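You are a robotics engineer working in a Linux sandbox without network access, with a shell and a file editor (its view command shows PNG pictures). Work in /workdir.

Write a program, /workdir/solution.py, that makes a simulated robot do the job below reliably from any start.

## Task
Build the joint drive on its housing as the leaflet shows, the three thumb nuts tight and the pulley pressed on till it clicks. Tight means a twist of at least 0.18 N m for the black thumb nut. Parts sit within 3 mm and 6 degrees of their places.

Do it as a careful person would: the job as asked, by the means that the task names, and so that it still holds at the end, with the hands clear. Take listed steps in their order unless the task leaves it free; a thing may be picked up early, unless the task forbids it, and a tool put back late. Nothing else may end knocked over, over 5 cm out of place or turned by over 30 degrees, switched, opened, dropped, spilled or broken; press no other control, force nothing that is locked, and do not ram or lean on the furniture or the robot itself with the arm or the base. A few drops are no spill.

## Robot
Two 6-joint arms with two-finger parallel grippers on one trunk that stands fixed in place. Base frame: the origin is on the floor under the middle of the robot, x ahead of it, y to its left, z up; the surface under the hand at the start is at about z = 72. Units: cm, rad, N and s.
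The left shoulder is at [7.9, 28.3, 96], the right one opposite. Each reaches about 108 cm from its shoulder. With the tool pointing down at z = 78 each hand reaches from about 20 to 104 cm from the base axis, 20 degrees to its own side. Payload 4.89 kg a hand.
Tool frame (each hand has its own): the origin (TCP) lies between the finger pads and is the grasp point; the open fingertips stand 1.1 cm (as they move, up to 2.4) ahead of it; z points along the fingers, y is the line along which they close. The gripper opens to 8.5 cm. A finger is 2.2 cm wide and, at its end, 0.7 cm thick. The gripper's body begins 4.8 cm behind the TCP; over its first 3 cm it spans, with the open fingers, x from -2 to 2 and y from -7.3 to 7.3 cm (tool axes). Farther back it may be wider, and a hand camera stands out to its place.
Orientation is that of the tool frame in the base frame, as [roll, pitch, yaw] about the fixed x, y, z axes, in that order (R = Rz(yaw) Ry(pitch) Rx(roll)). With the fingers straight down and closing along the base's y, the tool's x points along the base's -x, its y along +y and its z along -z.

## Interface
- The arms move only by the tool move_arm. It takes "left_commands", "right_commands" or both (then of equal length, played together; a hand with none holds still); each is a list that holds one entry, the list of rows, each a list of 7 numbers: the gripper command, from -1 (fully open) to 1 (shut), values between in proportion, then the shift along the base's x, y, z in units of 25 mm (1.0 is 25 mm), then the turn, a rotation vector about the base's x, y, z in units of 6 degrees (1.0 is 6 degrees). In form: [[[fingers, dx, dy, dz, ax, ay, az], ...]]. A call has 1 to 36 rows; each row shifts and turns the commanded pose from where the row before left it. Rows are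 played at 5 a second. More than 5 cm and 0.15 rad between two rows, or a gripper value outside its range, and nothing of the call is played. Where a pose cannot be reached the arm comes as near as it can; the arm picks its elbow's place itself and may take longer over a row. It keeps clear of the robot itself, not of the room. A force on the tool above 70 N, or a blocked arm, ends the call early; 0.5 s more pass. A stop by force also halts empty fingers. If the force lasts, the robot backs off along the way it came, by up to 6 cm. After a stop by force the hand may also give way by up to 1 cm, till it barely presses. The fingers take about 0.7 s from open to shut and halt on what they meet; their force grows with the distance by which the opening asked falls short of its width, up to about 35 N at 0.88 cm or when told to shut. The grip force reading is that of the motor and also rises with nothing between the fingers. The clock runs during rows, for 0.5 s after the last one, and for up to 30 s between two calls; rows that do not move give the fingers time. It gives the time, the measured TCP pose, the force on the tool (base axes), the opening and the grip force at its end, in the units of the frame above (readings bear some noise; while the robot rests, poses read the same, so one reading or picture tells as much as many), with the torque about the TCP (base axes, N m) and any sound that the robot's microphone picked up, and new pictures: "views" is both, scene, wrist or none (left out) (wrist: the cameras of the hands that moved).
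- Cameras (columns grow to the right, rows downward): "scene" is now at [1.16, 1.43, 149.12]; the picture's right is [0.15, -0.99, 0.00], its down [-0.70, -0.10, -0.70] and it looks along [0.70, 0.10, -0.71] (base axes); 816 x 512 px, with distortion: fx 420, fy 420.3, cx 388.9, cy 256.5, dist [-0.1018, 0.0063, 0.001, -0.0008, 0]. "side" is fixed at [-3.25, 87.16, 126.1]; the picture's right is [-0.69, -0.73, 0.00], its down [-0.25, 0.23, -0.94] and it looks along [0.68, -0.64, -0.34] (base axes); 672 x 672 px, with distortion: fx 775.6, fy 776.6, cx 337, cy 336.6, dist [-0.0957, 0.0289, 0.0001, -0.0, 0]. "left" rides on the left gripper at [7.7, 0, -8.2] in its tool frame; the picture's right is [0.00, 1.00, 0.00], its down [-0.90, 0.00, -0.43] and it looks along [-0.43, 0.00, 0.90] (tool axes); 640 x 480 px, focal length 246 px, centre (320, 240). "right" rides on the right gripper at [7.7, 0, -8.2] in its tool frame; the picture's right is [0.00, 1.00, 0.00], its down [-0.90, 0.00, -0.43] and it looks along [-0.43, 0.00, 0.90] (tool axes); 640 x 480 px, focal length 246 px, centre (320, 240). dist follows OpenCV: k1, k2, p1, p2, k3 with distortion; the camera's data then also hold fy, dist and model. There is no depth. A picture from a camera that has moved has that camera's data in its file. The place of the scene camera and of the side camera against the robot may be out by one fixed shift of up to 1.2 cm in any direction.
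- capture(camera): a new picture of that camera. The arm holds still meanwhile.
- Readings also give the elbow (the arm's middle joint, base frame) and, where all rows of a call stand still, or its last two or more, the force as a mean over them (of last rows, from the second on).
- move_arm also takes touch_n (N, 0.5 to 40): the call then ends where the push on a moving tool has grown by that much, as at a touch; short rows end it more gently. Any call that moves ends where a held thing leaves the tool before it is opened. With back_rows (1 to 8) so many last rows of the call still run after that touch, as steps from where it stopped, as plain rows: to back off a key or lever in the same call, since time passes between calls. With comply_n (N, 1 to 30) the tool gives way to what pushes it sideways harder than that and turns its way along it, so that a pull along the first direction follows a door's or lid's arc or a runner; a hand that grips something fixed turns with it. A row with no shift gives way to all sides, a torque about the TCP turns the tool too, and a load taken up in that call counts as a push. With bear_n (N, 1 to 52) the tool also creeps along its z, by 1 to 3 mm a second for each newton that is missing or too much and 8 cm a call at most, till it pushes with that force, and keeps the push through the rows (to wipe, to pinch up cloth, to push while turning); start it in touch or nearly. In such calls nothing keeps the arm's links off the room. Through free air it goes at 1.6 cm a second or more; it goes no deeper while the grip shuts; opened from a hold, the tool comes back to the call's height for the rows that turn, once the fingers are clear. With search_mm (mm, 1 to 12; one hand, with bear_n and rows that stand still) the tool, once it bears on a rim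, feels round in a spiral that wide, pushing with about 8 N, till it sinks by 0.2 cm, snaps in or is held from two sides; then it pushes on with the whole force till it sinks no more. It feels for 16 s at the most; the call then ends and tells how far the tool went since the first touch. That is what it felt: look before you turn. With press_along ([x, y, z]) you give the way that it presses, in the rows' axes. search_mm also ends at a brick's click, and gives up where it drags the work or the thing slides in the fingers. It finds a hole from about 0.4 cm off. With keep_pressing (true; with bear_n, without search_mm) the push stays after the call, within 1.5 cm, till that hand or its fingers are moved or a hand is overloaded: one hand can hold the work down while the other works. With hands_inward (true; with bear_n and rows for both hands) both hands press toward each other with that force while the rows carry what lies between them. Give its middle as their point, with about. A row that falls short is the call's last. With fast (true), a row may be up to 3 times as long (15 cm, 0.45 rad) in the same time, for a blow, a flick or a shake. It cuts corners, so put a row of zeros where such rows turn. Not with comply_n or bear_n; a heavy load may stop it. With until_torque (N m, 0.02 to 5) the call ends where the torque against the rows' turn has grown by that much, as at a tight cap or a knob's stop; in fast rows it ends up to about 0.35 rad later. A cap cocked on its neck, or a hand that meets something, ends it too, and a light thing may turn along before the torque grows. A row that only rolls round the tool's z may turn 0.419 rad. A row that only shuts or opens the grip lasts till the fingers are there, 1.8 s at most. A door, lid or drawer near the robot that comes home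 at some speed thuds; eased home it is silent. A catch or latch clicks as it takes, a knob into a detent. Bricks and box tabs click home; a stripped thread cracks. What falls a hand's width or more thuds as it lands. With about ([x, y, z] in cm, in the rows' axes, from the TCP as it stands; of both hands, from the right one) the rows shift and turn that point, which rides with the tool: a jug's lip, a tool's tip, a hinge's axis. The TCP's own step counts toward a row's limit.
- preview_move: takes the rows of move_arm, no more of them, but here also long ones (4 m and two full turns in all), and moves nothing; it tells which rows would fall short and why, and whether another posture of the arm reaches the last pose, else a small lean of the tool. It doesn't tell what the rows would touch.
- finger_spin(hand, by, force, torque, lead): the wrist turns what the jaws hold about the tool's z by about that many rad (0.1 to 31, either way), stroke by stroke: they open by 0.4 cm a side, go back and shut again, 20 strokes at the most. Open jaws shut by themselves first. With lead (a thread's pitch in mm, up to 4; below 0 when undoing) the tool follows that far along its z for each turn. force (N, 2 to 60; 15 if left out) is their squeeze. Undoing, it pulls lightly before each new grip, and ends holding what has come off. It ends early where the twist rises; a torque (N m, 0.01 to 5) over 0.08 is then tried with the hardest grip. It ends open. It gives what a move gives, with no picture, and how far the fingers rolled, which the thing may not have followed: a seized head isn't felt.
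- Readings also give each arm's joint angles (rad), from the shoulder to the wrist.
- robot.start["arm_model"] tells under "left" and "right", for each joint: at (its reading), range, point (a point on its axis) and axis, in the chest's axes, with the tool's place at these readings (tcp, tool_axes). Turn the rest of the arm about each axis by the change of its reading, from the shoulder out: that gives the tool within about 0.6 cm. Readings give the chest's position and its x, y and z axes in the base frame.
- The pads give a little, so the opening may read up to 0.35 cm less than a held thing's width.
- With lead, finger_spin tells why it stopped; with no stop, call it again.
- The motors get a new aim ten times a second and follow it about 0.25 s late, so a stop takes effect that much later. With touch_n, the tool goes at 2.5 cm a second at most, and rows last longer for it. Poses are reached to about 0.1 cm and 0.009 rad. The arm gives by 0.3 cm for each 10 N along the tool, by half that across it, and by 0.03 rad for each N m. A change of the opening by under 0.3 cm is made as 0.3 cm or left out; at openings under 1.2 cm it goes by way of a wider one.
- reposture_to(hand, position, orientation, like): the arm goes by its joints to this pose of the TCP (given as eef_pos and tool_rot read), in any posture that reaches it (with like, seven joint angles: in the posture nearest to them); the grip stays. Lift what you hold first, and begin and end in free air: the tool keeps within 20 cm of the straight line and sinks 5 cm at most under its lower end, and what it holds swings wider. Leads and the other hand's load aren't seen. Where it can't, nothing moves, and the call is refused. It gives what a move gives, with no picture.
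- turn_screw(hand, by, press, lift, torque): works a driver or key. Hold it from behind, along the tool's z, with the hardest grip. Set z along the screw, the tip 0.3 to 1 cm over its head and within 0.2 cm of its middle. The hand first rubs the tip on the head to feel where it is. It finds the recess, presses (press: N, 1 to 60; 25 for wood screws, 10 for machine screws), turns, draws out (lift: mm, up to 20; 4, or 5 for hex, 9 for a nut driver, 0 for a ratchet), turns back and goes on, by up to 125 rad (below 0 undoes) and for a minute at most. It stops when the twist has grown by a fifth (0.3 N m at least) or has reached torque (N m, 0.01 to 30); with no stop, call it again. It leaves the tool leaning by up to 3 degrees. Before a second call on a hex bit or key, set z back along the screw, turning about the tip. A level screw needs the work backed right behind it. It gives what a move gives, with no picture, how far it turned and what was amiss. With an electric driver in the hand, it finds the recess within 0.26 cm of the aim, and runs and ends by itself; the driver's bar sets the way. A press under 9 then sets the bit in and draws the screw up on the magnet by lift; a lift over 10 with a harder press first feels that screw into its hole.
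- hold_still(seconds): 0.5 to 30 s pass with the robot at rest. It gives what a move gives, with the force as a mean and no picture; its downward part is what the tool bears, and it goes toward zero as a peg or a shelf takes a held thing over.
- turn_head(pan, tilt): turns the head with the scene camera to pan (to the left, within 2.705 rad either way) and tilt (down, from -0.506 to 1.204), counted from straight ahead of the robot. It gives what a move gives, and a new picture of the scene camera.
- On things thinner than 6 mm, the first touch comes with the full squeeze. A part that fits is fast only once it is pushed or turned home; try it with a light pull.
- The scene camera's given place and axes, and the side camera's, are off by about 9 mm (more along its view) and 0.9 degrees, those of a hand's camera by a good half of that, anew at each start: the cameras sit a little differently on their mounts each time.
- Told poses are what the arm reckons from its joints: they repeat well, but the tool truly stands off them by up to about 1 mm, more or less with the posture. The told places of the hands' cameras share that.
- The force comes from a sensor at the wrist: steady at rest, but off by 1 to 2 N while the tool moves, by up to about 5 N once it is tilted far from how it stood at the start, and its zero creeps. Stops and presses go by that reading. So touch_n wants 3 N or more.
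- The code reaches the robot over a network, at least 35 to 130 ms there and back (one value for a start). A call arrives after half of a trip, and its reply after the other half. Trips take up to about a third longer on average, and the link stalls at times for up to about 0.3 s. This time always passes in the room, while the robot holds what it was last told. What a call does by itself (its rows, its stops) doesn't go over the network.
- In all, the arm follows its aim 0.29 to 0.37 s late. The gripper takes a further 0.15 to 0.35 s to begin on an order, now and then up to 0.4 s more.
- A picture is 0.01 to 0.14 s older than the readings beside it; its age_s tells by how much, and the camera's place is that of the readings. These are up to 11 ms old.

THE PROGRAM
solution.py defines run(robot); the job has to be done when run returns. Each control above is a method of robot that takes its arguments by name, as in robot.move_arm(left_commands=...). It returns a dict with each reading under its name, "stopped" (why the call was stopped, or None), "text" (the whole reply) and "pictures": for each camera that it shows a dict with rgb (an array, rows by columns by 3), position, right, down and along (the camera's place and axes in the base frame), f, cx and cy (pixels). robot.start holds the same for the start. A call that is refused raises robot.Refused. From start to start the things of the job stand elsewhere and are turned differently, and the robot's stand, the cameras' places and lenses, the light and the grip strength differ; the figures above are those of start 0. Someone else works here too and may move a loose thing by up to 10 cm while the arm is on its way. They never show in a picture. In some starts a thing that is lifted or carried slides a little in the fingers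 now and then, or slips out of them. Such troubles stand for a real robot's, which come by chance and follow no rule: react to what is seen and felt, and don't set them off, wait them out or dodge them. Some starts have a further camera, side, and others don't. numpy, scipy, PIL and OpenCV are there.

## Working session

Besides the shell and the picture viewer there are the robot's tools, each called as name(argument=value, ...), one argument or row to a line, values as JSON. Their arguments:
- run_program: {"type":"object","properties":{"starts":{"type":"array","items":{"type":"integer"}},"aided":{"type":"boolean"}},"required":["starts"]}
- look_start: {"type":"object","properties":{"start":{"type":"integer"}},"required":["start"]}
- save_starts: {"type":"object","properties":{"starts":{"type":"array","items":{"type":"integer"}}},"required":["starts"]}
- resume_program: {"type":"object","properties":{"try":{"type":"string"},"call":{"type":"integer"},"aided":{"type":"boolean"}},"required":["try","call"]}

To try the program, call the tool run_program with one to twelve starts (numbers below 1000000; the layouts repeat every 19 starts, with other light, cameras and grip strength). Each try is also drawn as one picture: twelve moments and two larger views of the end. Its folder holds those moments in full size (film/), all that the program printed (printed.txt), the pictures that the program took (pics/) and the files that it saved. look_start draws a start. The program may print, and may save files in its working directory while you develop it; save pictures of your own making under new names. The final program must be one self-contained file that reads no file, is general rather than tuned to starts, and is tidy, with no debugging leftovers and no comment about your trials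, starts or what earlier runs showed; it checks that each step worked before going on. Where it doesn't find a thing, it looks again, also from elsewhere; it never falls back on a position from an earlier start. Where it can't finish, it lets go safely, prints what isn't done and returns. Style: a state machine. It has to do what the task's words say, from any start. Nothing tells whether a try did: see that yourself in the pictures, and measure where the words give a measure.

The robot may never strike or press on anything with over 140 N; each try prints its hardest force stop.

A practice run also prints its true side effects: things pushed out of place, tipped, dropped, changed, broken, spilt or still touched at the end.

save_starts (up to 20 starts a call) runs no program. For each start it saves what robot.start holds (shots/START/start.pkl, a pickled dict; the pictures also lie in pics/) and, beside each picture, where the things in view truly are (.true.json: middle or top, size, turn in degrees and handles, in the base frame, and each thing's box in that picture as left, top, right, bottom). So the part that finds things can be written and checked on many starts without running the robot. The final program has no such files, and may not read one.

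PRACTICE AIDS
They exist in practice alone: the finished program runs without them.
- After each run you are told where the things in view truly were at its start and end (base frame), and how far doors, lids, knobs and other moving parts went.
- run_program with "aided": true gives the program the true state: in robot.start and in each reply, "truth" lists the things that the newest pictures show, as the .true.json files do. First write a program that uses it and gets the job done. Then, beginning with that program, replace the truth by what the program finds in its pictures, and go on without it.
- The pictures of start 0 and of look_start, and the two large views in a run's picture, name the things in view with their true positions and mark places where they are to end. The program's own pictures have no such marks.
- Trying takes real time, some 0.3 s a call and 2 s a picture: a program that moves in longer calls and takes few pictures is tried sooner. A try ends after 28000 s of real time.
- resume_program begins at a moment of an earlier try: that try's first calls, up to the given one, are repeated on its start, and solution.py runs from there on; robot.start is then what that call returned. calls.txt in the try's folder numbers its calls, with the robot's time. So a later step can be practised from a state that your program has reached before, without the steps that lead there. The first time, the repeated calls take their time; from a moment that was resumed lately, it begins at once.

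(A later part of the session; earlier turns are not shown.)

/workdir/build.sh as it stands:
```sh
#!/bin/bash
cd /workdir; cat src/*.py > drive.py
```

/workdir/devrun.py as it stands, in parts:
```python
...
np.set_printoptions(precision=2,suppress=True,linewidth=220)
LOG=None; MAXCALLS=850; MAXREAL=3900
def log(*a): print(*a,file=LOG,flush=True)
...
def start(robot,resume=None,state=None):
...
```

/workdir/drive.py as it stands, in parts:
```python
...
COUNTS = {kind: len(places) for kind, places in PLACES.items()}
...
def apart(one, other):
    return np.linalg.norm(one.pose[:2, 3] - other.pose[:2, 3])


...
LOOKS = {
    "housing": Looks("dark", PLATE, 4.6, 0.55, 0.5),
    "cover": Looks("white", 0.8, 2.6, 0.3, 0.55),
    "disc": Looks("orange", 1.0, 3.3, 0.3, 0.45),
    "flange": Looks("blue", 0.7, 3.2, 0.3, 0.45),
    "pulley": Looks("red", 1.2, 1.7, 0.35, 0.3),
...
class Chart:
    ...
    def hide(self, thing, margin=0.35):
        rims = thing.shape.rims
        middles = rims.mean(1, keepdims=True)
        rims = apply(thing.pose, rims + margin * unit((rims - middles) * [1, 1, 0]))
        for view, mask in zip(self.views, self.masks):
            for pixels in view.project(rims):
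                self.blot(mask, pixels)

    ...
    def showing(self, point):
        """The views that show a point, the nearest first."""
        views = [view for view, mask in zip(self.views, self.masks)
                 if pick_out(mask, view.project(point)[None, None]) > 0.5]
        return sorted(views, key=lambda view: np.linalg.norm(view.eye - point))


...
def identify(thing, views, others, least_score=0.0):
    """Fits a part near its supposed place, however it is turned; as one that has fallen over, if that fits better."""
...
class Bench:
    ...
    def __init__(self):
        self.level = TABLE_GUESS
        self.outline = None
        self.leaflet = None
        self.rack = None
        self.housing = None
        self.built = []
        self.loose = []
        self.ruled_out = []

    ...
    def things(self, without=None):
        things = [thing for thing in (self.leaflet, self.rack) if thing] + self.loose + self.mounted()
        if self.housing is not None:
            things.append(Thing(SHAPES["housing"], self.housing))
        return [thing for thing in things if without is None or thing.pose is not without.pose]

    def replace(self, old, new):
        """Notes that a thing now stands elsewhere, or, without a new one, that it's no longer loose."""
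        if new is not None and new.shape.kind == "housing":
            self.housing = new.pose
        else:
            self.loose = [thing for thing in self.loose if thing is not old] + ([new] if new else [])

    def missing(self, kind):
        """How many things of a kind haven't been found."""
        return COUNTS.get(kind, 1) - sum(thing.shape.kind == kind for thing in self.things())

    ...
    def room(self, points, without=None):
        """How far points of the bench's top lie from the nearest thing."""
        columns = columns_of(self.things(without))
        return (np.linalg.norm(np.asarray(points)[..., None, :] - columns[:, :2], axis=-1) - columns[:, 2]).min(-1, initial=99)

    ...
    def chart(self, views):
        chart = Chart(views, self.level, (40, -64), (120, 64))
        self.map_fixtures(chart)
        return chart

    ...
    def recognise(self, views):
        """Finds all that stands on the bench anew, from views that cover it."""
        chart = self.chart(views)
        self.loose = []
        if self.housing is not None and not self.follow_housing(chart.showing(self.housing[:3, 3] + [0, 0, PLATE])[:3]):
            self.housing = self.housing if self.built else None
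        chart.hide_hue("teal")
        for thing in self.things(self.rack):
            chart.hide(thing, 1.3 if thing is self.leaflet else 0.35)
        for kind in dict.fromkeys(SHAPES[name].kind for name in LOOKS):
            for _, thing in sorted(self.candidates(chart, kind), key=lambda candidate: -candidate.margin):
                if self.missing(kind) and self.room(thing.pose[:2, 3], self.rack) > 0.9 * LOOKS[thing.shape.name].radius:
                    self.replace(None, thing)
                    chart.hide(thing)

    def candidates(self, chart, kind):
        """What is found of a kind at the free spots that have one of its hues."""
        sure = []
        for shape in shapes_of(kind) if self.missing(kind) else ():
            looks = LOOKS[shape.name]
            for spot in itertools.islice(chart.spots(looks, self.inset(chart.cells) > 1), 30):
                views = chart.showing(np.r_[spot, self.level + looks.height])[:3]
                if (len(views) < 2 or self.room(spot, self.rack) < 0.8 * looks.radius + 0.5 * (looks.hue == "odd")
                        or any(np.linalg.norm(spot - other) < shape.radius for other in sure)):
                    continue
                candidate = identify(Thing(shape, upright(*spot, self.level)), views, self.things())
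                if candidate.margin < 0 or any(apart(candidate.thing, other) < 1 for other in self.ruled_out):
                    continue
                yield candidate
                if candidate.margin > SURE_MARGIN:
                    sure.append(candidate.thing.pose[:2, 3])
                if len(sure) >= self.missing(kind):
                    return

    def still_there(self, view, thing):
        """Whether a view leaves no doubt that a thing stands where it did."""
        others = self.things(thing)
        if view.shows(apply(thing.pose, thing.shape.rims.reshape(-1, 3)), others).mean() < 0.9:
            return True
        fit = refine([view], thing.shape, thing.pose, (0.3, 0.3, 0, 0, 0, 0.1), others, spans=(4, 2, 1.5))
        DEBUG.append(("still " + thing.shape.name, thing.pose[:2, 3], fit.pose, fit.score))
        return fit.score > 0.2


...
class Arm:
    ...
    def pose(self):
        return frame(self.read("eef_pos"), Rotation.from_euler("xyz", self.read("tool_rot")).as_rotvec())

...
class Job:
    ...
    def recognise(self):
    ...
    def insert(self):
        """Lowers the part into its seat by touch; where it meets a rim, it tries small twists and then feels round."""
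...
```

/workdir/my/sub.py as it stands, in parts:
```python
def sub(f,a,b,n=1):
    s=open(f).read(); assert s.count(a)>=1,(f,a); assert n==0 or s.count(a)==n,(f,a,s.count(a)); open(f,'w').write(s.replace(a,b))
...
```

```bash
cd /workdir; cat src/60_job.py
```

```text
# ---------------------------------------------------------------- the job

SURVEY_SPOTS = ((66, 33), (66, 11), (86, 11), (86, 33))
SURVEY_SHIFTS = ((0, 0, 0), (-5, 5, -3), (-1, -6, -3), (-3, 9, 2))
VIEW_TURNS = (-1, 0, 1)
CALIBRATION_TURNS = ((0, 0, 1), (1.3, 0, 1), (-1.3, 0, 1), (0, 0.7, 2))
TRIAL_TWISTS = {"cam": (6, -6, 12, -12, 18, -18), "disc": (4, -4), "flange": (4, -4), "cover": (1.5, -1.5)}
SEATED_WITHIN = {"nut": 0.15, "pulley": 0.45}
FLAT = TAU / 8
FREE_SPIN = 5.2 * TAU
SNUG, TIGHT, TIGHT_ENOUGH = 0.1, 0.3, 0.23
MOST_SETBACKS, MOST_STATES = 8, 70


class Job:
    """The assembly as a state machine. Each state is a method that returns the next state."""

    def __init__(self, robot):
        self.robot = robot
        self.arms = [Arm(robot, "left"), Arm(robot, "right")]
        self.bench = Bench()
        self.planner = Planner(self.bench, self.arms)
        self.arm = None
        self.views = []
        self.calibrated = False
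        self.surveys = 0
        self.setbacks = 0
        self.states = 0
        self.doubted_neighbours = False
        self.thing = None
        self.plan = None
        self.load = None
        self.seat = None
        self.misses = 0
        self.tightened = 0

    def run(self):
        state = self.survey
        while state:
            self.states += 1
            if self.setbacks > MOST_SETBACKS or self.states > MOST_STATES:
                state = self.give_up
            try:
                state = state()
            except self.robot.Refused as refusal:
                for arm in self.arms:
                    arm.aim = arm.pose
                state = None if state == self.give_up else self.setback(f"a call was refused: {refusal}", self.recover)

    def setback(self, reason, state):
        """Notes what went wrong, and goes on with a state."""
        print(f"setback: {reason}")
        self.setbacks += 1
        return state

    def advance(self, news):
        """Notes that a step is done, and goes on to the next."""
        print(news)
        self.setbacks, self.states, self.doubted_neighbours = 0, 0, False
        self.bench.ruled_out.clear()
        return self.choose

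    def steps_left(self):
        """The kinds of the parts still to mount, in the leaflet's order."""
        return [kind for kind, count in COUNTS.items() for _ in range(count)][len(self.bench.built):]

    def plan_transfer(self, preferred):
        self.plan = self.planner.transfer(self.thing, self.thing.shape.name == self.steps_left()[0], preferred)
        return self.plan

    # ------------------------------------------------------------ moves

    def travel(self, arm, goal, opening=None, floor=5.5):
        """Takes a hand, with what it holds, over the things on the bench to a stance. Tells whether it got there."""
        balls = [gripper_balls(arm.opening), gripper_balls(opening or arm.opening)]
        holding = self.load and arm is self.arm
        if holding:
            balls.append(load_balls(*self.load))
        columns = columns_of(self.bench.things(self.thing if holding else None))
        route = self.planner.route(arm, goal, np.concatenate(balls), columns, floor)
        if arm.move(*route, opening=opening, step=4.7, rest=1) == "out of reach":
            arm.move(goal, rest=1)
        return np.linalg.norm(arm.pose[:3, 3] - goal[:3]) < 0.5

    def park(self, arm):
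        if np.linalg.norm(arm.stance[:3] - arm.parking[:3]) > 1:
            self.travel(arm, arm.parking, floor=13)

    def use(self, arm):
        """Makes an arm the working one and gets the other out of its way."""
        for other in self.arms:
            if other is not arm:
                self.park(other)
        self.arm = arm

    def let_go(self, arm, rise):
        arm.set_fingers(max(arm.opening, 0.5) + RELEASE)
        arm.move(raised(arm.stance, rise), step=1.2, rest=1)
        self.load = None

    def holds(self):
        return abs(self.arm.opening - GRIPS[self.thing.shape.name].width + 0.1) < 0.4

    def measure_hold(self, view, rough):
        """The held part's pose in the hand by a view, starting from a rough pose in the base frame."""
        fit = refine([view], self.thing.shape, rough, (0.3, 0.3, 0.02, 0, 0, 0.15), spans=(4, 2, 1.5))
        DEBUG.append(("held " + self.thing.shape.name, (inv(view.tool) @ rough)[:3, 3], inv(view.tool) @ fit.pose, fit.score))
        return Fit(inv(view.tool) @ fit.pose, fit.score)

    def lower(self, stance, start, force):
        """Feels down to a stance from some height above it. Tells how far above it the hand has come to rest."""
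        self.arm.move(raised(stance, start), step=1.5, rest=1)
        self.arm.move(raised(stance, -0.45), step=0.2, touch_n=force)
        return self.arm.pose[2, 3] - stance[2]

    def stroke(self, yaw):
        """Screws the held nut down till the tool has a yaw. Tells whether the twist rose before that."""
        start = self.arm.unwound(self.arm.stance)
        angles = np.linspace(0, start[3] - yaw, 1 + math.ceil((start[3] - yaw) / 0.39))[1:]
        poses = [tool_frame(start - [0, 0, NUT_PITCH * angle / TAU, angle, 0]) for angle in angles]
        return bool(poses) and bool(self.arm.play(poses, {"until_torque": SNUG}))

    def regrip(self, spot, most_yaw):
        """Opens round a nut, goes to a spot, turns back by as many of its flats as a yaw allows and shuts again."""
        arm = self.arm
        arm.set_fingers(GRIPS["nut"].width + 1)
        yaw = arm.unwound(arm.stance)[3]
        back = FLAT * max(0, math.floor((most_yaw - yaw) / FLAT + 0.02))
        arm.play([tool_frame(np.r_[spot, yaw + angle, 0]) for angle in np.linspace(0, back, 1 + math.ceil(back / 0.4))], {})
        arm.set_fingers(0)

    def wind_up(self, idle):
        """Turns a snug nut on by small steps till it is tight or pries the fingers open. Gives the twist that it bore."""
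        arm, width, twist = self.arm, self.arm.opening, 0.0
        for _ in range(10):
            arm.move(arm.stance - [0, 0, 0, 0.11, 0], rest=2, until_torque=2 * TIGHT)
            twist = max(twist, arm.read("ft_torque")[2] - idle)
            if twist > TIGHT or abs(arm.opening - width) > 0.1:
                break
        return twist

    # ------------------------------------------------------------ states: finding things

    def survey(self):
        """Looks over the whole bench with both hand cameras, from other places each time."""
        dx, dy, dz = SURVEY_SHIFTS[self.surveys % len(SURVEY_SHIFTS)]
        self.surveys += 1
        self.views = []
        for arm in sorted(self.arms, key=lambda arm: arm is not self.arm):
            if self.arm:
                self.use(arm)
            for x, y in SURVEY_SPOTS:
                self.travel(arm, np.array([x + dx, arm.side * (y + dy), self.bench.level + 26 + dz, 0, 0]), WIDE_OPEN, 13)
                self.views.append((arm, arm.look()))
            self.arm = arm
        return self.recognise if self.calibrated else self.calibrate

    def calibrate(self):
        """Learns how each camera sits on its mount, and the bench's height, from views of the housing."""
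        bench = self.bench
        bench.housing = bench.spot_housing([view for _, view in self.views])
        if bench.housing is None:
            return self.setback("the housing wasn't found", self.survey)
        levels = []
        for arm in sorted(self.arms, key=lambda arm: arm is not self.arm):
            self.use(arm)
            out = bench.housing[:2, 3] - arm.base[:2]
            middle = arm.base[:2] + out * min(1, 89 / np.linalg.norm(out))
            heading = arm.posture(np.r_[middle, bench.level + 14, 0, 0])[0]
            views, fits = [], []
            for turn, lean, back in CALIBRATION_TURNS:
                stance = np.r_[middle - polar(back, heading + turn), bench.level + 14, heading + turn, lean]
                self.travel(arm, stance, WIDE_OPEN, 10)
                views.append(arm.look())
                fits.append(fit_uncalibrated(views[-1], fits[0].pose if fits else bench.housing, not fits))
            arm.correction, pose, error = calibrate(views, [fit.pose for fit in fits])
            DEBUG.append(("calibration", np.array([fit.score for fit in fits]), pose, error))
            if min(fit.score for fit in fits) < 0.4 or error > 0.4:
                arm.correction = np.eye(4)
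                return self.setback("the views of the housing don't agree", self.survey)
            bench.housing = pose
            levels.append(pose[2, 3])
        bench.level = np.mean(levels)
        self.calibrated = True
        return self.recognise

    def recognise(self):
        for arm, view in self.views:
            view.correct(arm.correction)
        self.bench.recognise([view for _, view in self.views])
        missing = [kind for kind in ("housing", *COUNTS) if self.bench.missing(kind)]
        if missing and (missing[0] == "housing" or self.setbacks < 2):
            return self.setback(f"not found: {', '.join(missing)}", self.survey)
        return self.choose

    def choose(self):
        """Picks the next step, and the part and the arm for it."""
        bench, steps = self.bench, self.steps_left()
        if "nut" not in steps and self.tightened < COUNTS["nut"]:
            return self.tighten
        if not steps:
            return self.finish
        if not bench.built and not self.planner.workable(bench.housing[:2, 3]):
            things = [Thing(SHAPES["housing"], bench.housing)]
        else:
            things = [thing for thing in bench.loose if thing.shape.kind == steps[0]]
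        hand = self.arm.stance[:2] if self.arm else bench.housing[:2, 3]
        side = self.arm.side if self.arm else 0
        things.sort(key=lambda thing: np.linalg.norm(thing.pose[:2, 3] - hand) - side * thing.pose[1, 3])
        in_the_way = [other for thing in things for other in sorted(bench.loose, key=lambda other: apart(thing, other))
                      if 0 < apart(thing, other) < thing.shape.radius + other.shape.radius + 3]
        for thing in things + in_the_way:
            self.thing = thing
            if self.plan_transfer(self.arm):
                return self.look
        bench.ruled_out.clear()
        return self.setback(f"no {steps[0]} was found that can be taken", self.survey)

    def look(self):
        """Looks at the chosen thing from near, and at what stands round it."""
        bench, arm, name = self.bench, self.plan.arm, self.thing.shape.name
        self.use(arm)
        viewpoint = self.planner.viewpoint(arm, self.thing, VIEW_TURNS[self.surveys % len(VIEW_TURNS)])
        if not viewpoint or not self.travel(arm, viewpoint.stance, WIDE_OPEN):
            return self.setback(f"no view of the {name}", self.survey)
        view = arm.look()
        margin, seen = identify(self.thing, [view], bench.things(self.thing), 0.45)
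        if margin < 0:
            bench.ruled_out.append(self.thing)
            return self.setback(f"the {name} isn't where it was", self.survey)
        bench.replace(self.thing, seen)
        self.thing = seen
        near = [thing for thing in bench.loose if 0 < apart(thing, seen) < 16]
        if not self.doubted_neighbours and not all(bench.still_there(view, thing) for thing in near):
            self.doubted_neighbours = True
            return self.setback(f"something near the {name} has moved", self.survey)
        if not self.plan_transfer(arm):
            return self.setback(f"the {name} can't be taken", self.survey)
        return self.pick if self.plan.arm is arm else self.look

    # ------------------------------------------------------------ states: moving parts

    def pick(self):
        arm, grasp, shape = self.arm, self.plan.grasp, self.thing.shape
        above = shape.height - GRIPS[shape.name].height + 1.2
        if not self.travel(arm, raised(grasp.stance, above), grasp.opening):
            return self.setback(f"the hand didn't get to the {shape.name}", self.recover)
        arm.move(grasp.stance, step=0.5, touch_n=6)
        if arm.pose[2, 3] > grasp.stance[2] + 0.25:
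            arm.move(raised(arm.stance, above), step=1.2)
            return self.setback(f"the fingers met something at the {shape.name}", self.survey)
        arm.set_fingers(0)
        if not self.holds():
            self.let_go(arm, above)
            return self.setback(f"the {shape.name} isn't between the fingers", self.survey)
        view = arm.look()
        rough = inv(view.tool) @ self.thing.pose
        rough[1, 3] = 0
        fit = self.measure_hold(view, view.tool @ rough)
        hold = fit.pose if fit.score > 0.5 else rough
        self.load = Thing(grasp.load.shape, hold @ inv(self.thing.pose) @ tool_frame(grasp.stance) @ grasp.load.pose)
        self.misses = 0
        return self.carry if self.plan.direct else self.set_down

    def set_down(self):
        """Stands the held thing on a free spot that both arms reach."""
        arm, shape = self.arm, self.load.shape
        staging = self.planner.staging(arm, self.thing, self.load)
        if not staging:
            self.let_go(arm, 3)
            return self.setback(f"no free spot for the {shape.name}", self.survey)
        arrived = self.travel(arm, raised(staging.stance, 1.2), floor=1.5)
        if not self.holds():
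            return self.setback(f"the {shape.name} slipped out of the fingers", self.recover)
        if arrived:
            arm.move(raised(staging.stance, -0.6), step=0.2, touch_n=5)
        self.let_go(arm, shape.height - GRIPS[shape.name].height + 1.5)
        self.bench.replace(self.thing, Thing(shape, staging.target))
        return self.choose if arrived else self.setback(f"the {shape.name} didn't get to its spot", self.survey)

    def carry(self):
        """Brings the held part over a free seat."""
        arm, shape = self.arm, self.thing.shape
        options = self.planner.seatings(self.thing, self.load.pose)
        placing = best_of(self.planner.for_arm(arm, options, arm.unwound(arm.stance)[3]))
        if not placing:
            return self.setback(f"this hand can't seat the {shape.name}", self.set_down)
        self.seat = placing.target
        top = max(thing.pose[2, 3] + thing.shape.height for thing in self.bench.mounted() + self.bench.things()[-1:])
        above = max(3.3, top + 0.9 - self.bench.level - self.seat[2, 3])
        arrived = self.travel(arm, raised(placing.stance, above), floor=3)
        if not self.holds():
            return self.setback(f"the {shape.name} slipped out of the fingers", self.recover)
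        return self.align if arrived else self.setback(f"the {shape.name} didn't get to its seat", self.set_down)

    def align(self):
        """Sees in one picture where the housing stands and how the part sits in the hand."""
        arm, bench, shape = self.arm, self.bench, self.thing.shape
        view = arm.look()
        fit = self.measure_hold(view, view.tool @ self.load.pose)
        change = inv(self.load.pose) @ fit.pose
        if fit.score < 0.45 or np.linalg.norm(change[:3, 3]) > 0.09:
            return self.setback(f"the {shape.name} has slid in the fingers", self.set_down)
        self.load = Thing(shape, self.load.pose @ upright(*change[:3, 3] / 2, yaw_of(change) / 2))
        before = bench.housing
        if not bench.follow_housing([view], [Thing(shape, view.tool @ self.load.pose)]):
            return self.setback("the housing isn't where it was", self.set_down)
        return self.carry if np.linalg.norm(bench.housing[:2, 3] - before[:2, 3]) > 1.0 else self.insert

    def insert(self):
        """Lowers the part into its seat by touch; where it meets a rim, it tries small twists and then feels round."""
        arm, kind = self.arm, self.thing.shape.kind
        limit, start = SEATED_WITHIN.get(kind, 0.17), 2.0
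        for attempt, twist in enumerate(np.radians((0, *TRIAL_TWISTS.get(kind, ()), 0))):
            seat = upright(0, 0, 0, twist) @ self.seat if kind == "cam" else self.seat @ upright(0, 0, 0, twist)
            stance = stance_for(self.bench.housing @ seat, self.load.pose)
            if attempt:
                arm.move(raised(arm.stance, 0.35))
            height = self.lower(stance, start, 10 if attempt else 7)
            DEBUG.append(("insert " + kind, np.degrees([twist]), seat, height))
            start = height + 0.35
            if height < limit or not self.holds():
                break
        else:
            arm.move(rest=3, bear_n=10, search_mm=3)
            height = arm.pose[2, 3] - stance[2]
            DEBUG.append(("search " + kind, np.array([0]), seat, height))
        if not self.holds():
            return self.setback(f"the {kind} slipped out of the fingers", self.recover)
        if height < limit:
            return {"nut": self.spin, "pulley": self.press}.get(kind, self.release)
        arm.move(raised(arm.stance, 2.5), step=0.8)
        self.misses += 1
        return self.setback(f"the {kind} didn't go in", self.carry if self.misses < 2 else self.set_down)

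    def spin(self):
        """Runs the nut down its stud, short of its seat, where the housing would turn along."""
        arm, turned = self.arm, 0.0
        heading = arm.posture(arm.stance)[0]
        start = np.r_[(arm.pose @ self.load.pose)[:2, 3], arm.pose[2, 3] + 0.1]
        for _ in range(8):
            yaw = arm.unwound(arm.stance)[3]
            snug = self.stroke(max(heading - WRIST_RANGE, yaw - (FREE_SPIN - turned)))
            turned += yaw - arm.unwound(arm.stance)[3]
            if snug or turned > FREE_SPIN - FLAT or not self.holds():
                break
            self.regrip(start - [0, 0, NUT_PITCH * turned / TAU], heading + WRIST_RANGE)
        yaw = arm.stance[3] + TAU / 16 - yaw_of(self.bench.housing)
        self.seat = upright(*self.seat[:2, 3], NUT_SEAT + 0.08, yaw)
        return self.release

    def press(self):
        """Pushes the pulley home on the flange's tip."""
        arm, home = self.arm, stance_for(self.bench.housing @ self.seat, self.load.pose)[2]
        for force in (28, 36, 44):
            arm.move(rest=10, bear_n=force)
            DEBUG.append(("press", np.array([force]), self.seat, arm.pose[2, 3] - home))
            if "snap" in arm.reading["text"] or "click" in arm.reading["text"]:
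                return self.release
        if arm.pose[2, 3] < home + 0.08:
            return self.release
        return self.setback("the pulley didn't click", self.press)

    def release(self):
        """Lets go of the seated part and sees that it has stayed."""
        arm, bench, shape = self.arm, self.bench, self.thing.shape
        self.let_go(arm, 4.5)
        bench.replace(self.thing, None)
        bench.built.append((shape, self.seat))
        if not self.sits(len(bench.built) - 1, arm.look()) and not self.sits(len(bench.built) - 1, self.overview()):
            bench.built.pop()
            return self.setback(f"the {shape.name} isn't on its seat", self.survey)
        return self.advance(f"{shape.name} mounted")

    def sits(self, index, view):
        """Whether a view shows a mounted part on its seat."""
        bench = self.bench
        bench.follow_housing([view])
        mounted = bench.mounted()
        shape, pose = mounted.pop(index)
        others = mounted + [Thing(SHAPES["housing"], bench.housing)]
        if shape.kind == "nut":
            pose = sweep(view, shape, pose, 0, others, shape.symmetry)
        fit = refine([view], shape, pose, (0.2, 0.2, 0, 0, 0, 0.1), others, spans=(4, 2, 1.5))
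        DEBUG.append(("sits " + shape.name, np.array([0]), inv(pose) @ fit.pose, fit.score))
        return fit.score > 0.4 and np.linalg.norm(fit.pose[:2, 3] - pose[:2, 3]) < 0.3

    def overview(self):
        """A view of the drive from above."""
        arm, bench = self.arm, self.bench
        for ahead in (7, 4, 0, -4):
            heading = arm.posture(np.r_[bench.housing[:3, 3], 0, 0])[0]
            stance = np.r_[bench.housing[:2, 3] + polar(ahead, heading), bench.level + 17, heading, 0]
            if arm.reaches(stance):
                break
        self.travel(arm, stance, WIDE_OPEN)
        return arm.look()

    def tighten(self):
        """Turns the next nut tight while the other hand holds the drive down."""
        bench = self.bench
        index = [k for k, (shape, _) in enumerate(bench.built) if shape.kind == "nut"][self.tightened]
        bracing = self.planner.bracing(bench.mounted()[index])
        if not bracing:
            return self.setback("the drive can't be held while the nut is turned", self.survey)
        arm, holder = bracing.worker, bracing.holder
        self.use(arm)
        self.travel(arm, raised(grasp_stance(bench.mounted()[index], bracing.most_yaw - FLAT / 2), 4.5), 3.8)
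        view = arm.look()
        before = bench.housing
        if not bench.follow_housing([view]):
            return self.setback("the housing isn't where it was", self.survey)
        if np.abs(apply(bench.housing, PLACES["nut"]) - apply(before, PLACES["nut"])).max() > 0.7:
            return self.setback("the housing has shifted", self.tighten)
        shape, pose = bench.mounted()[index]
        fit = refine([view], shape, sweep(view, shape, pose, 0, period=shape.symmetry), (0.1, 0.1, 0.05, 0, 0, 0.2))
        DEBUG.append(("tighten nut", np.array([0]), inv(pose) @ fit.pose, fit.score))
        if fit.score < 0.4:
            return self.setback("the nut wasn't seen on its stud", self.survey)
        yaw = bracing.most_yaw - (bracing.most_yaw - yaw_of(fit.pose) - TAU / 16) % FLAT
        stance = grasp_stance(Thing(shape, pose), yaw)
        arm.move(raised(stance, 2), rest=1)
        arm.move(stance, step=0.5, touch_n=6)
        idle = arm.read("ft_torque")[2]
        arm.set_fingers(0)
        self.thing = Thing(shape, pose)
        twist = 0.0
        rest = np.r_[apply(bench.housing @ inv(before), bracing.stance[:3]), bracing.stance[3:]]
        if self.holds() and self.hold_down(holder, rest):
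            for _ in range(10):
                snug = self.stroke(bracing.least_yaw)
                self.regrip(stance[:3], bracing.most_yaw)
                if snug and self.holds():
                    twist = self.wind_up(idle)
                if twist > TIGHT_ENOUGH or not self.holds():
                    break
        arm.set_fingers(GRIPS["nut"].width + 1.2)
        self.withdraw(holder)
        arm.move(raised(arm.stance, 4.5), step=1.2)
        if twist <= TIGHT_ENOUGH:
            return self.setback("the nut didn't get tight", self.tighten)
        bench.built[index] = shape, upright(*bench.built[index][1][:2, 3], NUT_SEAT)
        self.tightened += 1
        return self.advance(f"nut tightened to {twist:.2f} N m")

    def hold_down(self, holder, stance):
        """Brings shut fingers in from the side and presses them on a nut's top. Tells whether they found it."""
        if not self.travel(holder, stance + np.r_[polar(-10, stance[3]), 5, 0, 0], 0.0, 12):
            return False
        holder.move(raised(stance, 1.5), step=2, rest=1)
        holder.move(raised(stance, -0.6), step=0.2, touch_n=4)
        DEBUG.append(("hold", np.array([0]), holder.pose, holder.pose[2, 3] - stance[2]))
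        if abs(holder.pose[2, 3] - stance[2]) > 0.45:
            return False
        holder.move(rest=4, bear_n=18, press_along=[0, 0, -1], keep_pressing=True)
        return True

    def withdraw(self, holder):
        if np.linalg.norm(holder.stance[:3] - holder.parking[:3]) > 1:
            holder.move(raised(holder.stance, 2), holder.stance + np.r_[polar(-10, holder.stance[3]), 5, 0, 0], step=2)
            self.park(holder)

    # ------------------------------------------------------------ states: ending

    def recover(self):
        """Gets the hand clear after a part was lost, and looks for it."""
        if self.load and self.holds():
            return self.set_down
        self.load = None
        self.arm.move(raised(self.arm.stance, 4), step=1.5)
        return self.survey

    def finish(self):
        """Sees that the parts on top are still in place, and takes the hands away."""
        view = self.overview()
        amiss = [shape.name for k, (shape, _) in enumerate(self.bench.built)
                 if shape.kind in ("cover", "nut", "pulley") and not self.sits(k, view)]
        self.park(self.arm)
        print(f"not seen in place at the end: {', '.join(amiss)}" if amiss else "the joint drive is built")

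    def give_up(self):
        if self.load and self.holds():
            self.set_down()
        for arm in self.arms:
            if np.linalg.norm(arm.stance[:3] - arm.parking[:3]) > 1:
                self.let_go(arm, 4)
                self.park(arm)
        print(f"not done: mounting {', '.join(self.steps_left()) or 'nothing'}; "
              f"tightening {COUNTS['nut'] - self.tightened} nuts")


def run(robot):
    Job(robot).run()
```

```bash
cd /workdir; cat my/t6.py; cat my/sub.py; cat my/lg.sh; ls runs | tail -8; ls runs/022* | head -20
```

```text
from st import *
def surveys(run):
    fs=sorted(glob.glob(f'runs/{run}/*_survey_*.vw')); ns=[int(os.path.basename(f)[:4]) for f in fs]
    for i in range(0,len(ns)-7,8): yield ns[i],ns[i+7]
for run in sys.argv[1:]:
    for lo,hi in surveys(run):
        b,V=views(run,lo,hi); drive.DEBUG.clear(); b.recognise(V)
        T={(t['name'],*np.round(t['centre'][:2])):t for v in V for t in v.meta['truth']}.values()
        L=[t['centre'][:2] for t in T if t['name']=='steel pin' and 45<t['tilt']<135]
        E=[e for e in drive.DEBUG if e[0]=='lying pin']
        true=[round(e[3],2) for e in E if any(np.linalg.norm(e[2][:2,3]-l)<.6 for l in L)]; false=[(round(e[3],2),*e[2][:2,3].round().tolist()) for e in E if e[3]>.2 and all(np.linalg.norm(e[2][:2,3]-l)>=.6 for l in L)]
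        mis={k:b.missing(k) for k in COUNTS if b.missing(k)}
        lost=[(t['name'][-6:],t['centre'][:2],t['tilt']) for t in T if t['name'] not in('drive housing','leaflet','pin holder','white cover') and t['centre'][2]<77 and min(np.linalg.norm(x.pose[:2,3]-t['centre'][:2]) for x in b.loose)>1.2]
        if L or mis or false: print(run[-3:],lo,len(L),'true',true,'false',false,mis,lost)
    for f in sorted(glob.glob(f'runs/{run}/*_look_lyingpin.vw')):
        v=loadview(f); d=v.meta; th=[Thing(SHAPES[n],p) for n,p in d['loose']]; me=[t for t in th if t.shape.name=='lying pin']
        for m in me:
            if v.shows(m.pose[None,:3,3])[0]: c=identify(m,[v],[t for t in th if t is not m],.45); print(run[-3:],'  near',c.thing.shape.name,'%.2f'%c.margin)
def sub(f,a,b,n=1):
    s=open(f).read(); assert s.count(a)>=1,(f,a); assert n==0 or s.count(a)==n,(f,a,s.count(a)); open(f,'w').write(s.replace(a,b))
def between(f,a,b,new):
    s=open(f).read(); i=s.index(a); j=s.index(b,i) if b else len(s); open(f,'w').write(s[:i]+new+s[j:])
J='src/60_job.py'; B='src/35_bench.py'; P='src/50_plan.py'; A='src/40_arm.py'; S='src/20_shapes.py'; V='src/30_vision.py'
#!/bin/bash
# lg.sh run pattern before after
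grep -m${5:-1} -B$3 -A$4 "$2" runs/$1/log.txt | sed 's/stopped in row/ROW/; s/(left hand)//; s/(right hand)//; s/ tool-eef.*//; s/ real [0-9]* at [0-9:]*//; s/; the commanded pose.*//' | cut -c1-170
024_start10
024_start11
024_start13
024_start20
024_start23
024_start3
024_start43
024_start6
runs/022_start38:
0002_survey_none.vw
0004_survey_none.vw
0006_survey_none.vw
0008_survey_none.vw
0011_survey_none.vw
0013_survey_none.vw
0015_survey_none.vw
0017_survey_none.vw
0019_calibrate_none.vw
0021_calibrate_none.vw
0023_calibrate_none.vw
0025_calibrate_none.vw
0028_calibrate_none.vw
0030_calibrate_none.vw
0032_calibrate_none.vw
0034_calibrate_none.vw
0036_look_cam.vw
0040_pick_cam.vw
0042_align_cam.vw
```

```bash
cd /workdir; cat my/st.py; cat > /tmp/e.py <<'EOF'
import sys; sys.path.insert(0,'my')
from sub import *
sub(B,'''        self.loose = []
        if self.housing is not None and not''','''        earlier, self.loose = self.loose, []
        if self.housing is not None and not''')
sub(B,'''            for _, thing in sorted(self.candidates(chart, kind), key=lambda candidate: -candidate.margin):
                if self.missing(kind) and self.room(thing.pose[:2, 3], self.rack) > 0.9 * LOOKS[thing.shape.name].radius:
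                    self.replace(None, thing)
                    chart.hide(thing)
''','''            found = sorted(self.candidates(chart, kind), key=lambda candidate: -candidate.margin)
            for _, thing in itertools.chain(found, self.faint_candidates(chart, kind, earlier)):
                if self.missing(kind) and self.room(thing.pose[:2, 3], self.rack) > 0.9 * LOOKS[thing.shape.name].radius:
                    self.replace(None, thing)
                    chart.hide(thing)
''')
sub(B,'''                if candidate.margin < 0 or any(apart(candidate.thing, other) < 1 for other in self.ruled_out):
''','''                if candidate.margin < 0 or self.is_ruled_out(candidate.thing):
''')
sub(B,'''    def still_there(self''','''    def faint_candidates(self, chart, kind, earlier):
        """Things of a kind that show only faintly now, but at a place where they were seen before."""
        for thing in earlier:
            looks = LOOKS[thing.shape.name]
            views = chart.showing(thing.pose[:3, 3] + [0, 0, looks.height])[:3]
            if thing.shape.kind == kind and self.missing(kind) and views and not self.is_ruled_out(thing):
                candidate = identify(thing, views, self.things())
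                if candidate.margin > -0.35 * looks.score:
                    yield candidate

    def is_ruled_out(self, thing):
        return any(apart(thing, other) < 1 for other in self.ruled_out)

    def still_there(self''')
EOF
python3 /tmp/e.py; ./build.sh; cd my; cd ..; time python3 my/t6.py 024_start11 024_start13 024_start3 024_start20 024_start6 2>&1 | cut -c1-220
```

```text
from dv import *
import drive
from PIL import Image
def views(run,lo,hi):
    fs=[f for f in sorted(glob.glob(f'runs/{run}/*_survey_*.vw')) if lo<=int(os.path.basename(f)[:4])<=hi]
    cor={}
    for f in sorted(glob.glob(f'runs/{run}/*_look_*.vw')):
        d=load(f); cor[d['arm']]=d['correction']
        if len(cor)==2: break
    V=[loadview(f,cor.get(load(f)['arm'])) for f in fs]
    last=load(sorted(glob.glob(f'runs/{run}/*_look_*.vw'))[0]); b=Bench(); m=V[0].meta if V[0].meta['H'] is not None else last
    b.level=m['level']; b.housing=m['H']; b.built=[(SHAPES[n],p) for n,p in (m['built'] if m is not last else [])]
    return b,V
if __name__=='__main__':
  HUES['steel']=lambda light,red,blue:(blue>0.13)&(light>0.25)
  out=[]
  for run,lo,hi in (('022_start40',128,144),('022_start40',174,190),('022_start38',0,20),('022_start43',0,20)):
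    b,V=views(run,lo,hi); b.recognise(V); ch=b.chart(V); ch.hide_hue('teal')
    for t in b.things(b.rack):
        if t.shape.name!='lying pin' and (t.shape.name!='pin' or run[-2:]=='40'): ch.hide(t,1.3 if t is b.leaflet else .35)
    m=ch.mean('steel',.7,.3)*(b.inset(ch.cells)>1); o=ch.mean('odd',.5,.3)*(b.inset(ch.cells)>1)
    out.append(np.hstack([m[::-1,::-1][70:],o[::-1,::-1][70:]]))
  Image.fromarray((np.vstack(out)*255).astype(np.uint8)).save('my/st.png')
t11 73 0 true [] false [] {'pin': 1} [('el pin', [82.6, 42.0], 0)]
t11 178 1 true [np.float32(0.97)] false [] {} []
t11 216 0 true [] false [] {'pin': 1} [('el pin', [82.6, 42.0], 0)]
t11 287 1 true [np.float32(0.97)] false [] {} []
t11   near lying pin 0.32
t11   near lying pin 0.32
t13 46 0 true [] false [(np.float32(0.39), 66.0, 39.0)] {} []
t13 73 0 true [] false [] {'pin': 1} [('el pin', [65.7, 38.8], 0)]
t13 156 1 true [np.float32(0.91)] false [] {} []
t13 183 1 true [np.float32(0.96)] false [] {'pin': 1} [('el pin', [65.7, 38.8], 0)]
t13 210 1 true [np.float32(0.85)] false [] {} []
t13 237 2 true [np.float32(0.93), np.float32(0.96)] false [] {} []
t13 287 0 true [] false [(np.float32(0.41), 66.0, 39.0)] {} []
t13   near lying pin 0.32
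t13   near lying pin 0.32
rt3 56 0 true [] false [] {'flange': 1} [('flange', [105.3, -37.5], 0)]
rt3 149 0 true [] false [] {'nut': 1} []
rt3 166 0 true [] false [] {'flange': 1, 'nut': 1} [('flange', [105.3, -37.5], 0)]
rt3 183 0 true [] false [] {'nut': 1} []
rt3 210 1 true [np.float32(0.97)] false [] {'nut': 1} []
rt3 227 1 true [np.float32(0.97)] false [] {'nut': 1} []
rt3 244 1 true [] false [] {'pin': 1, 'nut': 1} [('el pin', [67.1, 12.8], 90)]
rt3 281 1 true [np.float32(0.97)] false [] {'nut': 1} []
rt3 298 1 true [np.float32(0.97)] false [(np.float32(0.6), 65.0, -9.0)] {'nut': 2} [('mb nut', [65.3, -9.5], 90)]
t20 97 0 true [] false [] {'nut': 1} [('mb nut', [59.3, -44.1], 0)]
t20 168 1 true [np.float32(0.95)] false [] {} []
t20 195 1 true [np.float32(0.97)] false [] {} []
t20 222 1 true [] false [] {} [('el pin', [74.1, 9.6], 90)]
t20 249 2 true [np.float32(0.97), np.float32(0.95)] false [] {} []
t20 273 2 true [np.float32(0.97), np.float32(0.95)] false [] {} []
t20   near lying pin 0.32
t20   near lying pin 0.32
t20   near lying pin 0.32
t20   near lying pin 0.32
rt6 2 0 true [] false [] {'pin': 1} [('el pin', [82.7, 5.2], 0)]
real	2m19.089s
user	2m21.381s
sys	0m4.318s
```

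```bash
cd /workdir; cat > my/t8.py <<'EOF'
from st import *
def surveys(run):
    fs=sorted(glob.glob(f'runs/{run}/*_survey_*.vw')); ns=[int(os.path.basename(f)[:4]) for f in fs]
    for i in range(0,len(ns)-7,8): yield ns[i],ns[i+7]
for run in sys.argv[1:]:
    prev=[]
    for lo,hi in surveys(run):
        b,V=views(run,lo,hi); b.loose=prev; b.recognise(V); prev=b.loose
        T={(t['name'],*np.round(t['centre'][:2])):t for v in V for t in v.meta['truth']}.values()
        mis={k:b.missing(k) for k in COUNTS if b.missing(k)}
        lost=[(t['name'][-6:],t['centre'][:2],t['tilt']) for t in T if t['name'] not in('drive housing','leaflet','pin holder','white cover') and t['centre'][2]<77 and min(np.linalg.norm(x.pose[:2,3]-t['centre'][:2]) for x in b.loose)>1.2]
        false=[(x.shape.name,x.pose[:2,3].round(1)) for x in b.loose if min(np.linalg.norm(x.pose[:2,3]-t['centre'][:2]) for t in T)>2]
        if mis or lost or false: print(run[-3:],lo,mis,lost,false)
EOF
(python3 my/t8.py 024_start11 024_start13 024_start6 & python3 my/t8.py 024_start3 024_start20; wait) 2>&1 | cut -c1-220
```

```text
t11 2 {} [] [('pulley', array([ 69.8, -13.3]))]
t11 46 {} [] [('pulley', array([ 69.8, -13.3]))]
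t11 73 {} [] [('pulley', array([ 69.8, -13.3]))]
t11 90 {} [] [('pulley', array([ 69.8, -13.3]))]
t11 139 {} [] [('pulley', array([ 69.8, -13.3]))]
t11 178 {} [] [('pulley', array([ 69.8, -13.3]))]
t11 216 {} [] [('pulley', array([ 69.8, -13.4]))]
t11 233 {} [] [('pulley', array([ 69.8, -13.3]))]
t11 260 {} [] [('pulley', array([ 69.8, -13.3]))]
t11 287 {} [] [('pulley', array([ 69.8, -13.3]))]
t13 2 {} [] [('pulley', array([ 70. , -15.1]))]
t13 46 {} [] [('pulley', array([ 70., -15.]))]
t13 73 {'pin': 1} [('el pin', [65.7, 38.8], 0)] [('pulley', array([ 70. , -15.1]))]
t13 90 {} [] [('pulley', array([ 70. , -15.1]))]
t13 117 {} [] [('pulley', array([ 70. , -15.1]))]
t13 156 {} [] [('pulley', array([ 70. , -15.1]))]
t13 183 {'pin': 1} [('el pin', [65.7, 38.8], 0)] [('pulley', array([ 70. , -15.1]))]
t13 210 {} [] [('pulley', array([ 70., -15.]))]
t13 237 {} [] [('pulley', array([ 70. , -15.1]))]
t13 287 {} [] [('pulley', array([ 70. , -15.1]))]
rt6 2 {'pin': 1} [('el pin', [82.7, 5.2], 0)] [('pulley', array([82.5,  0.7]))]
rt6 36 {} [] [('pulley', array([82.5,  0.7]))]
rt6 73 {} [] [('pulley', array([82.5,  0.7]))]
rt6 100 {} [] [('pulley', array([82.5,  0.7]))]
rt3 2 {} [] [('pulley', array([ 81.2, -17.1]))]
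rt3 56 {} [] [('pulley', array([ 81.1, -17.1]))]
rt3 73 {} [] [('pulley', array([ 81.1, -17.1]))]
rt3 122 {} [] [('pulley', array([ 81.1, -17.1]))]
rt3 149 {'nut': 1} [] []
rt3 166 {'nut': 1} [] []
rt3 183 {'nut': 1} [] []
rt3 210 {'nut': 1} [] []
rt3 227 {'nut': 1} [] []
rt3 244 {'nut': 1} [] []
rt3 281 {'nut': 1} [] []
rt3 298 {'nut': 1} [] []
t20 2 {} [] [('pulley', array([ 80. , -18.4]))]
t20 47 {} [] [('pulley', array([ 80. , -18.4]))]
t20 97 {} [] [('pulley', array([ 79.9, -18.4]))]
t20 114 {} [] [('pulley', array([ 80. , -18.4]))]
t20 141 {} [] [('pulley', array([ 80. , -18.4]))]
t20 168 {} [] [('pulley', array([ 80. , -18.4]))]
t20 195 {} [] [('pulley', array([ 80. , -18.3]))]
t20 222 {} [('el pin', [74.1, 9.6], 90)] [('pulley', array([ 80. , -18.4])), ('pin', array([82.9, -2.7]))]
t20 249 {} [] [('pulley', array([ 80. , -18.4]))]
t20 273 {} [] [('pulley', array([ 80. , -18.4]))]
```

```bash
cd /workdir; sed -i 's/MAXREAL=3900/MAXREAL=5400/' devrun.py; cat > solution.py <<'EOF'
import sys
sys.path.insert(0,'/workdir')
import devrun
def run(robot): devrun.start(robot)
EOF
cp drive.py my/drive_025.py; python3 -c "import drive"; df -h /workdir | tail -1
```

```text
/dev/vda        252G  4.8G   77G   6% /
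```

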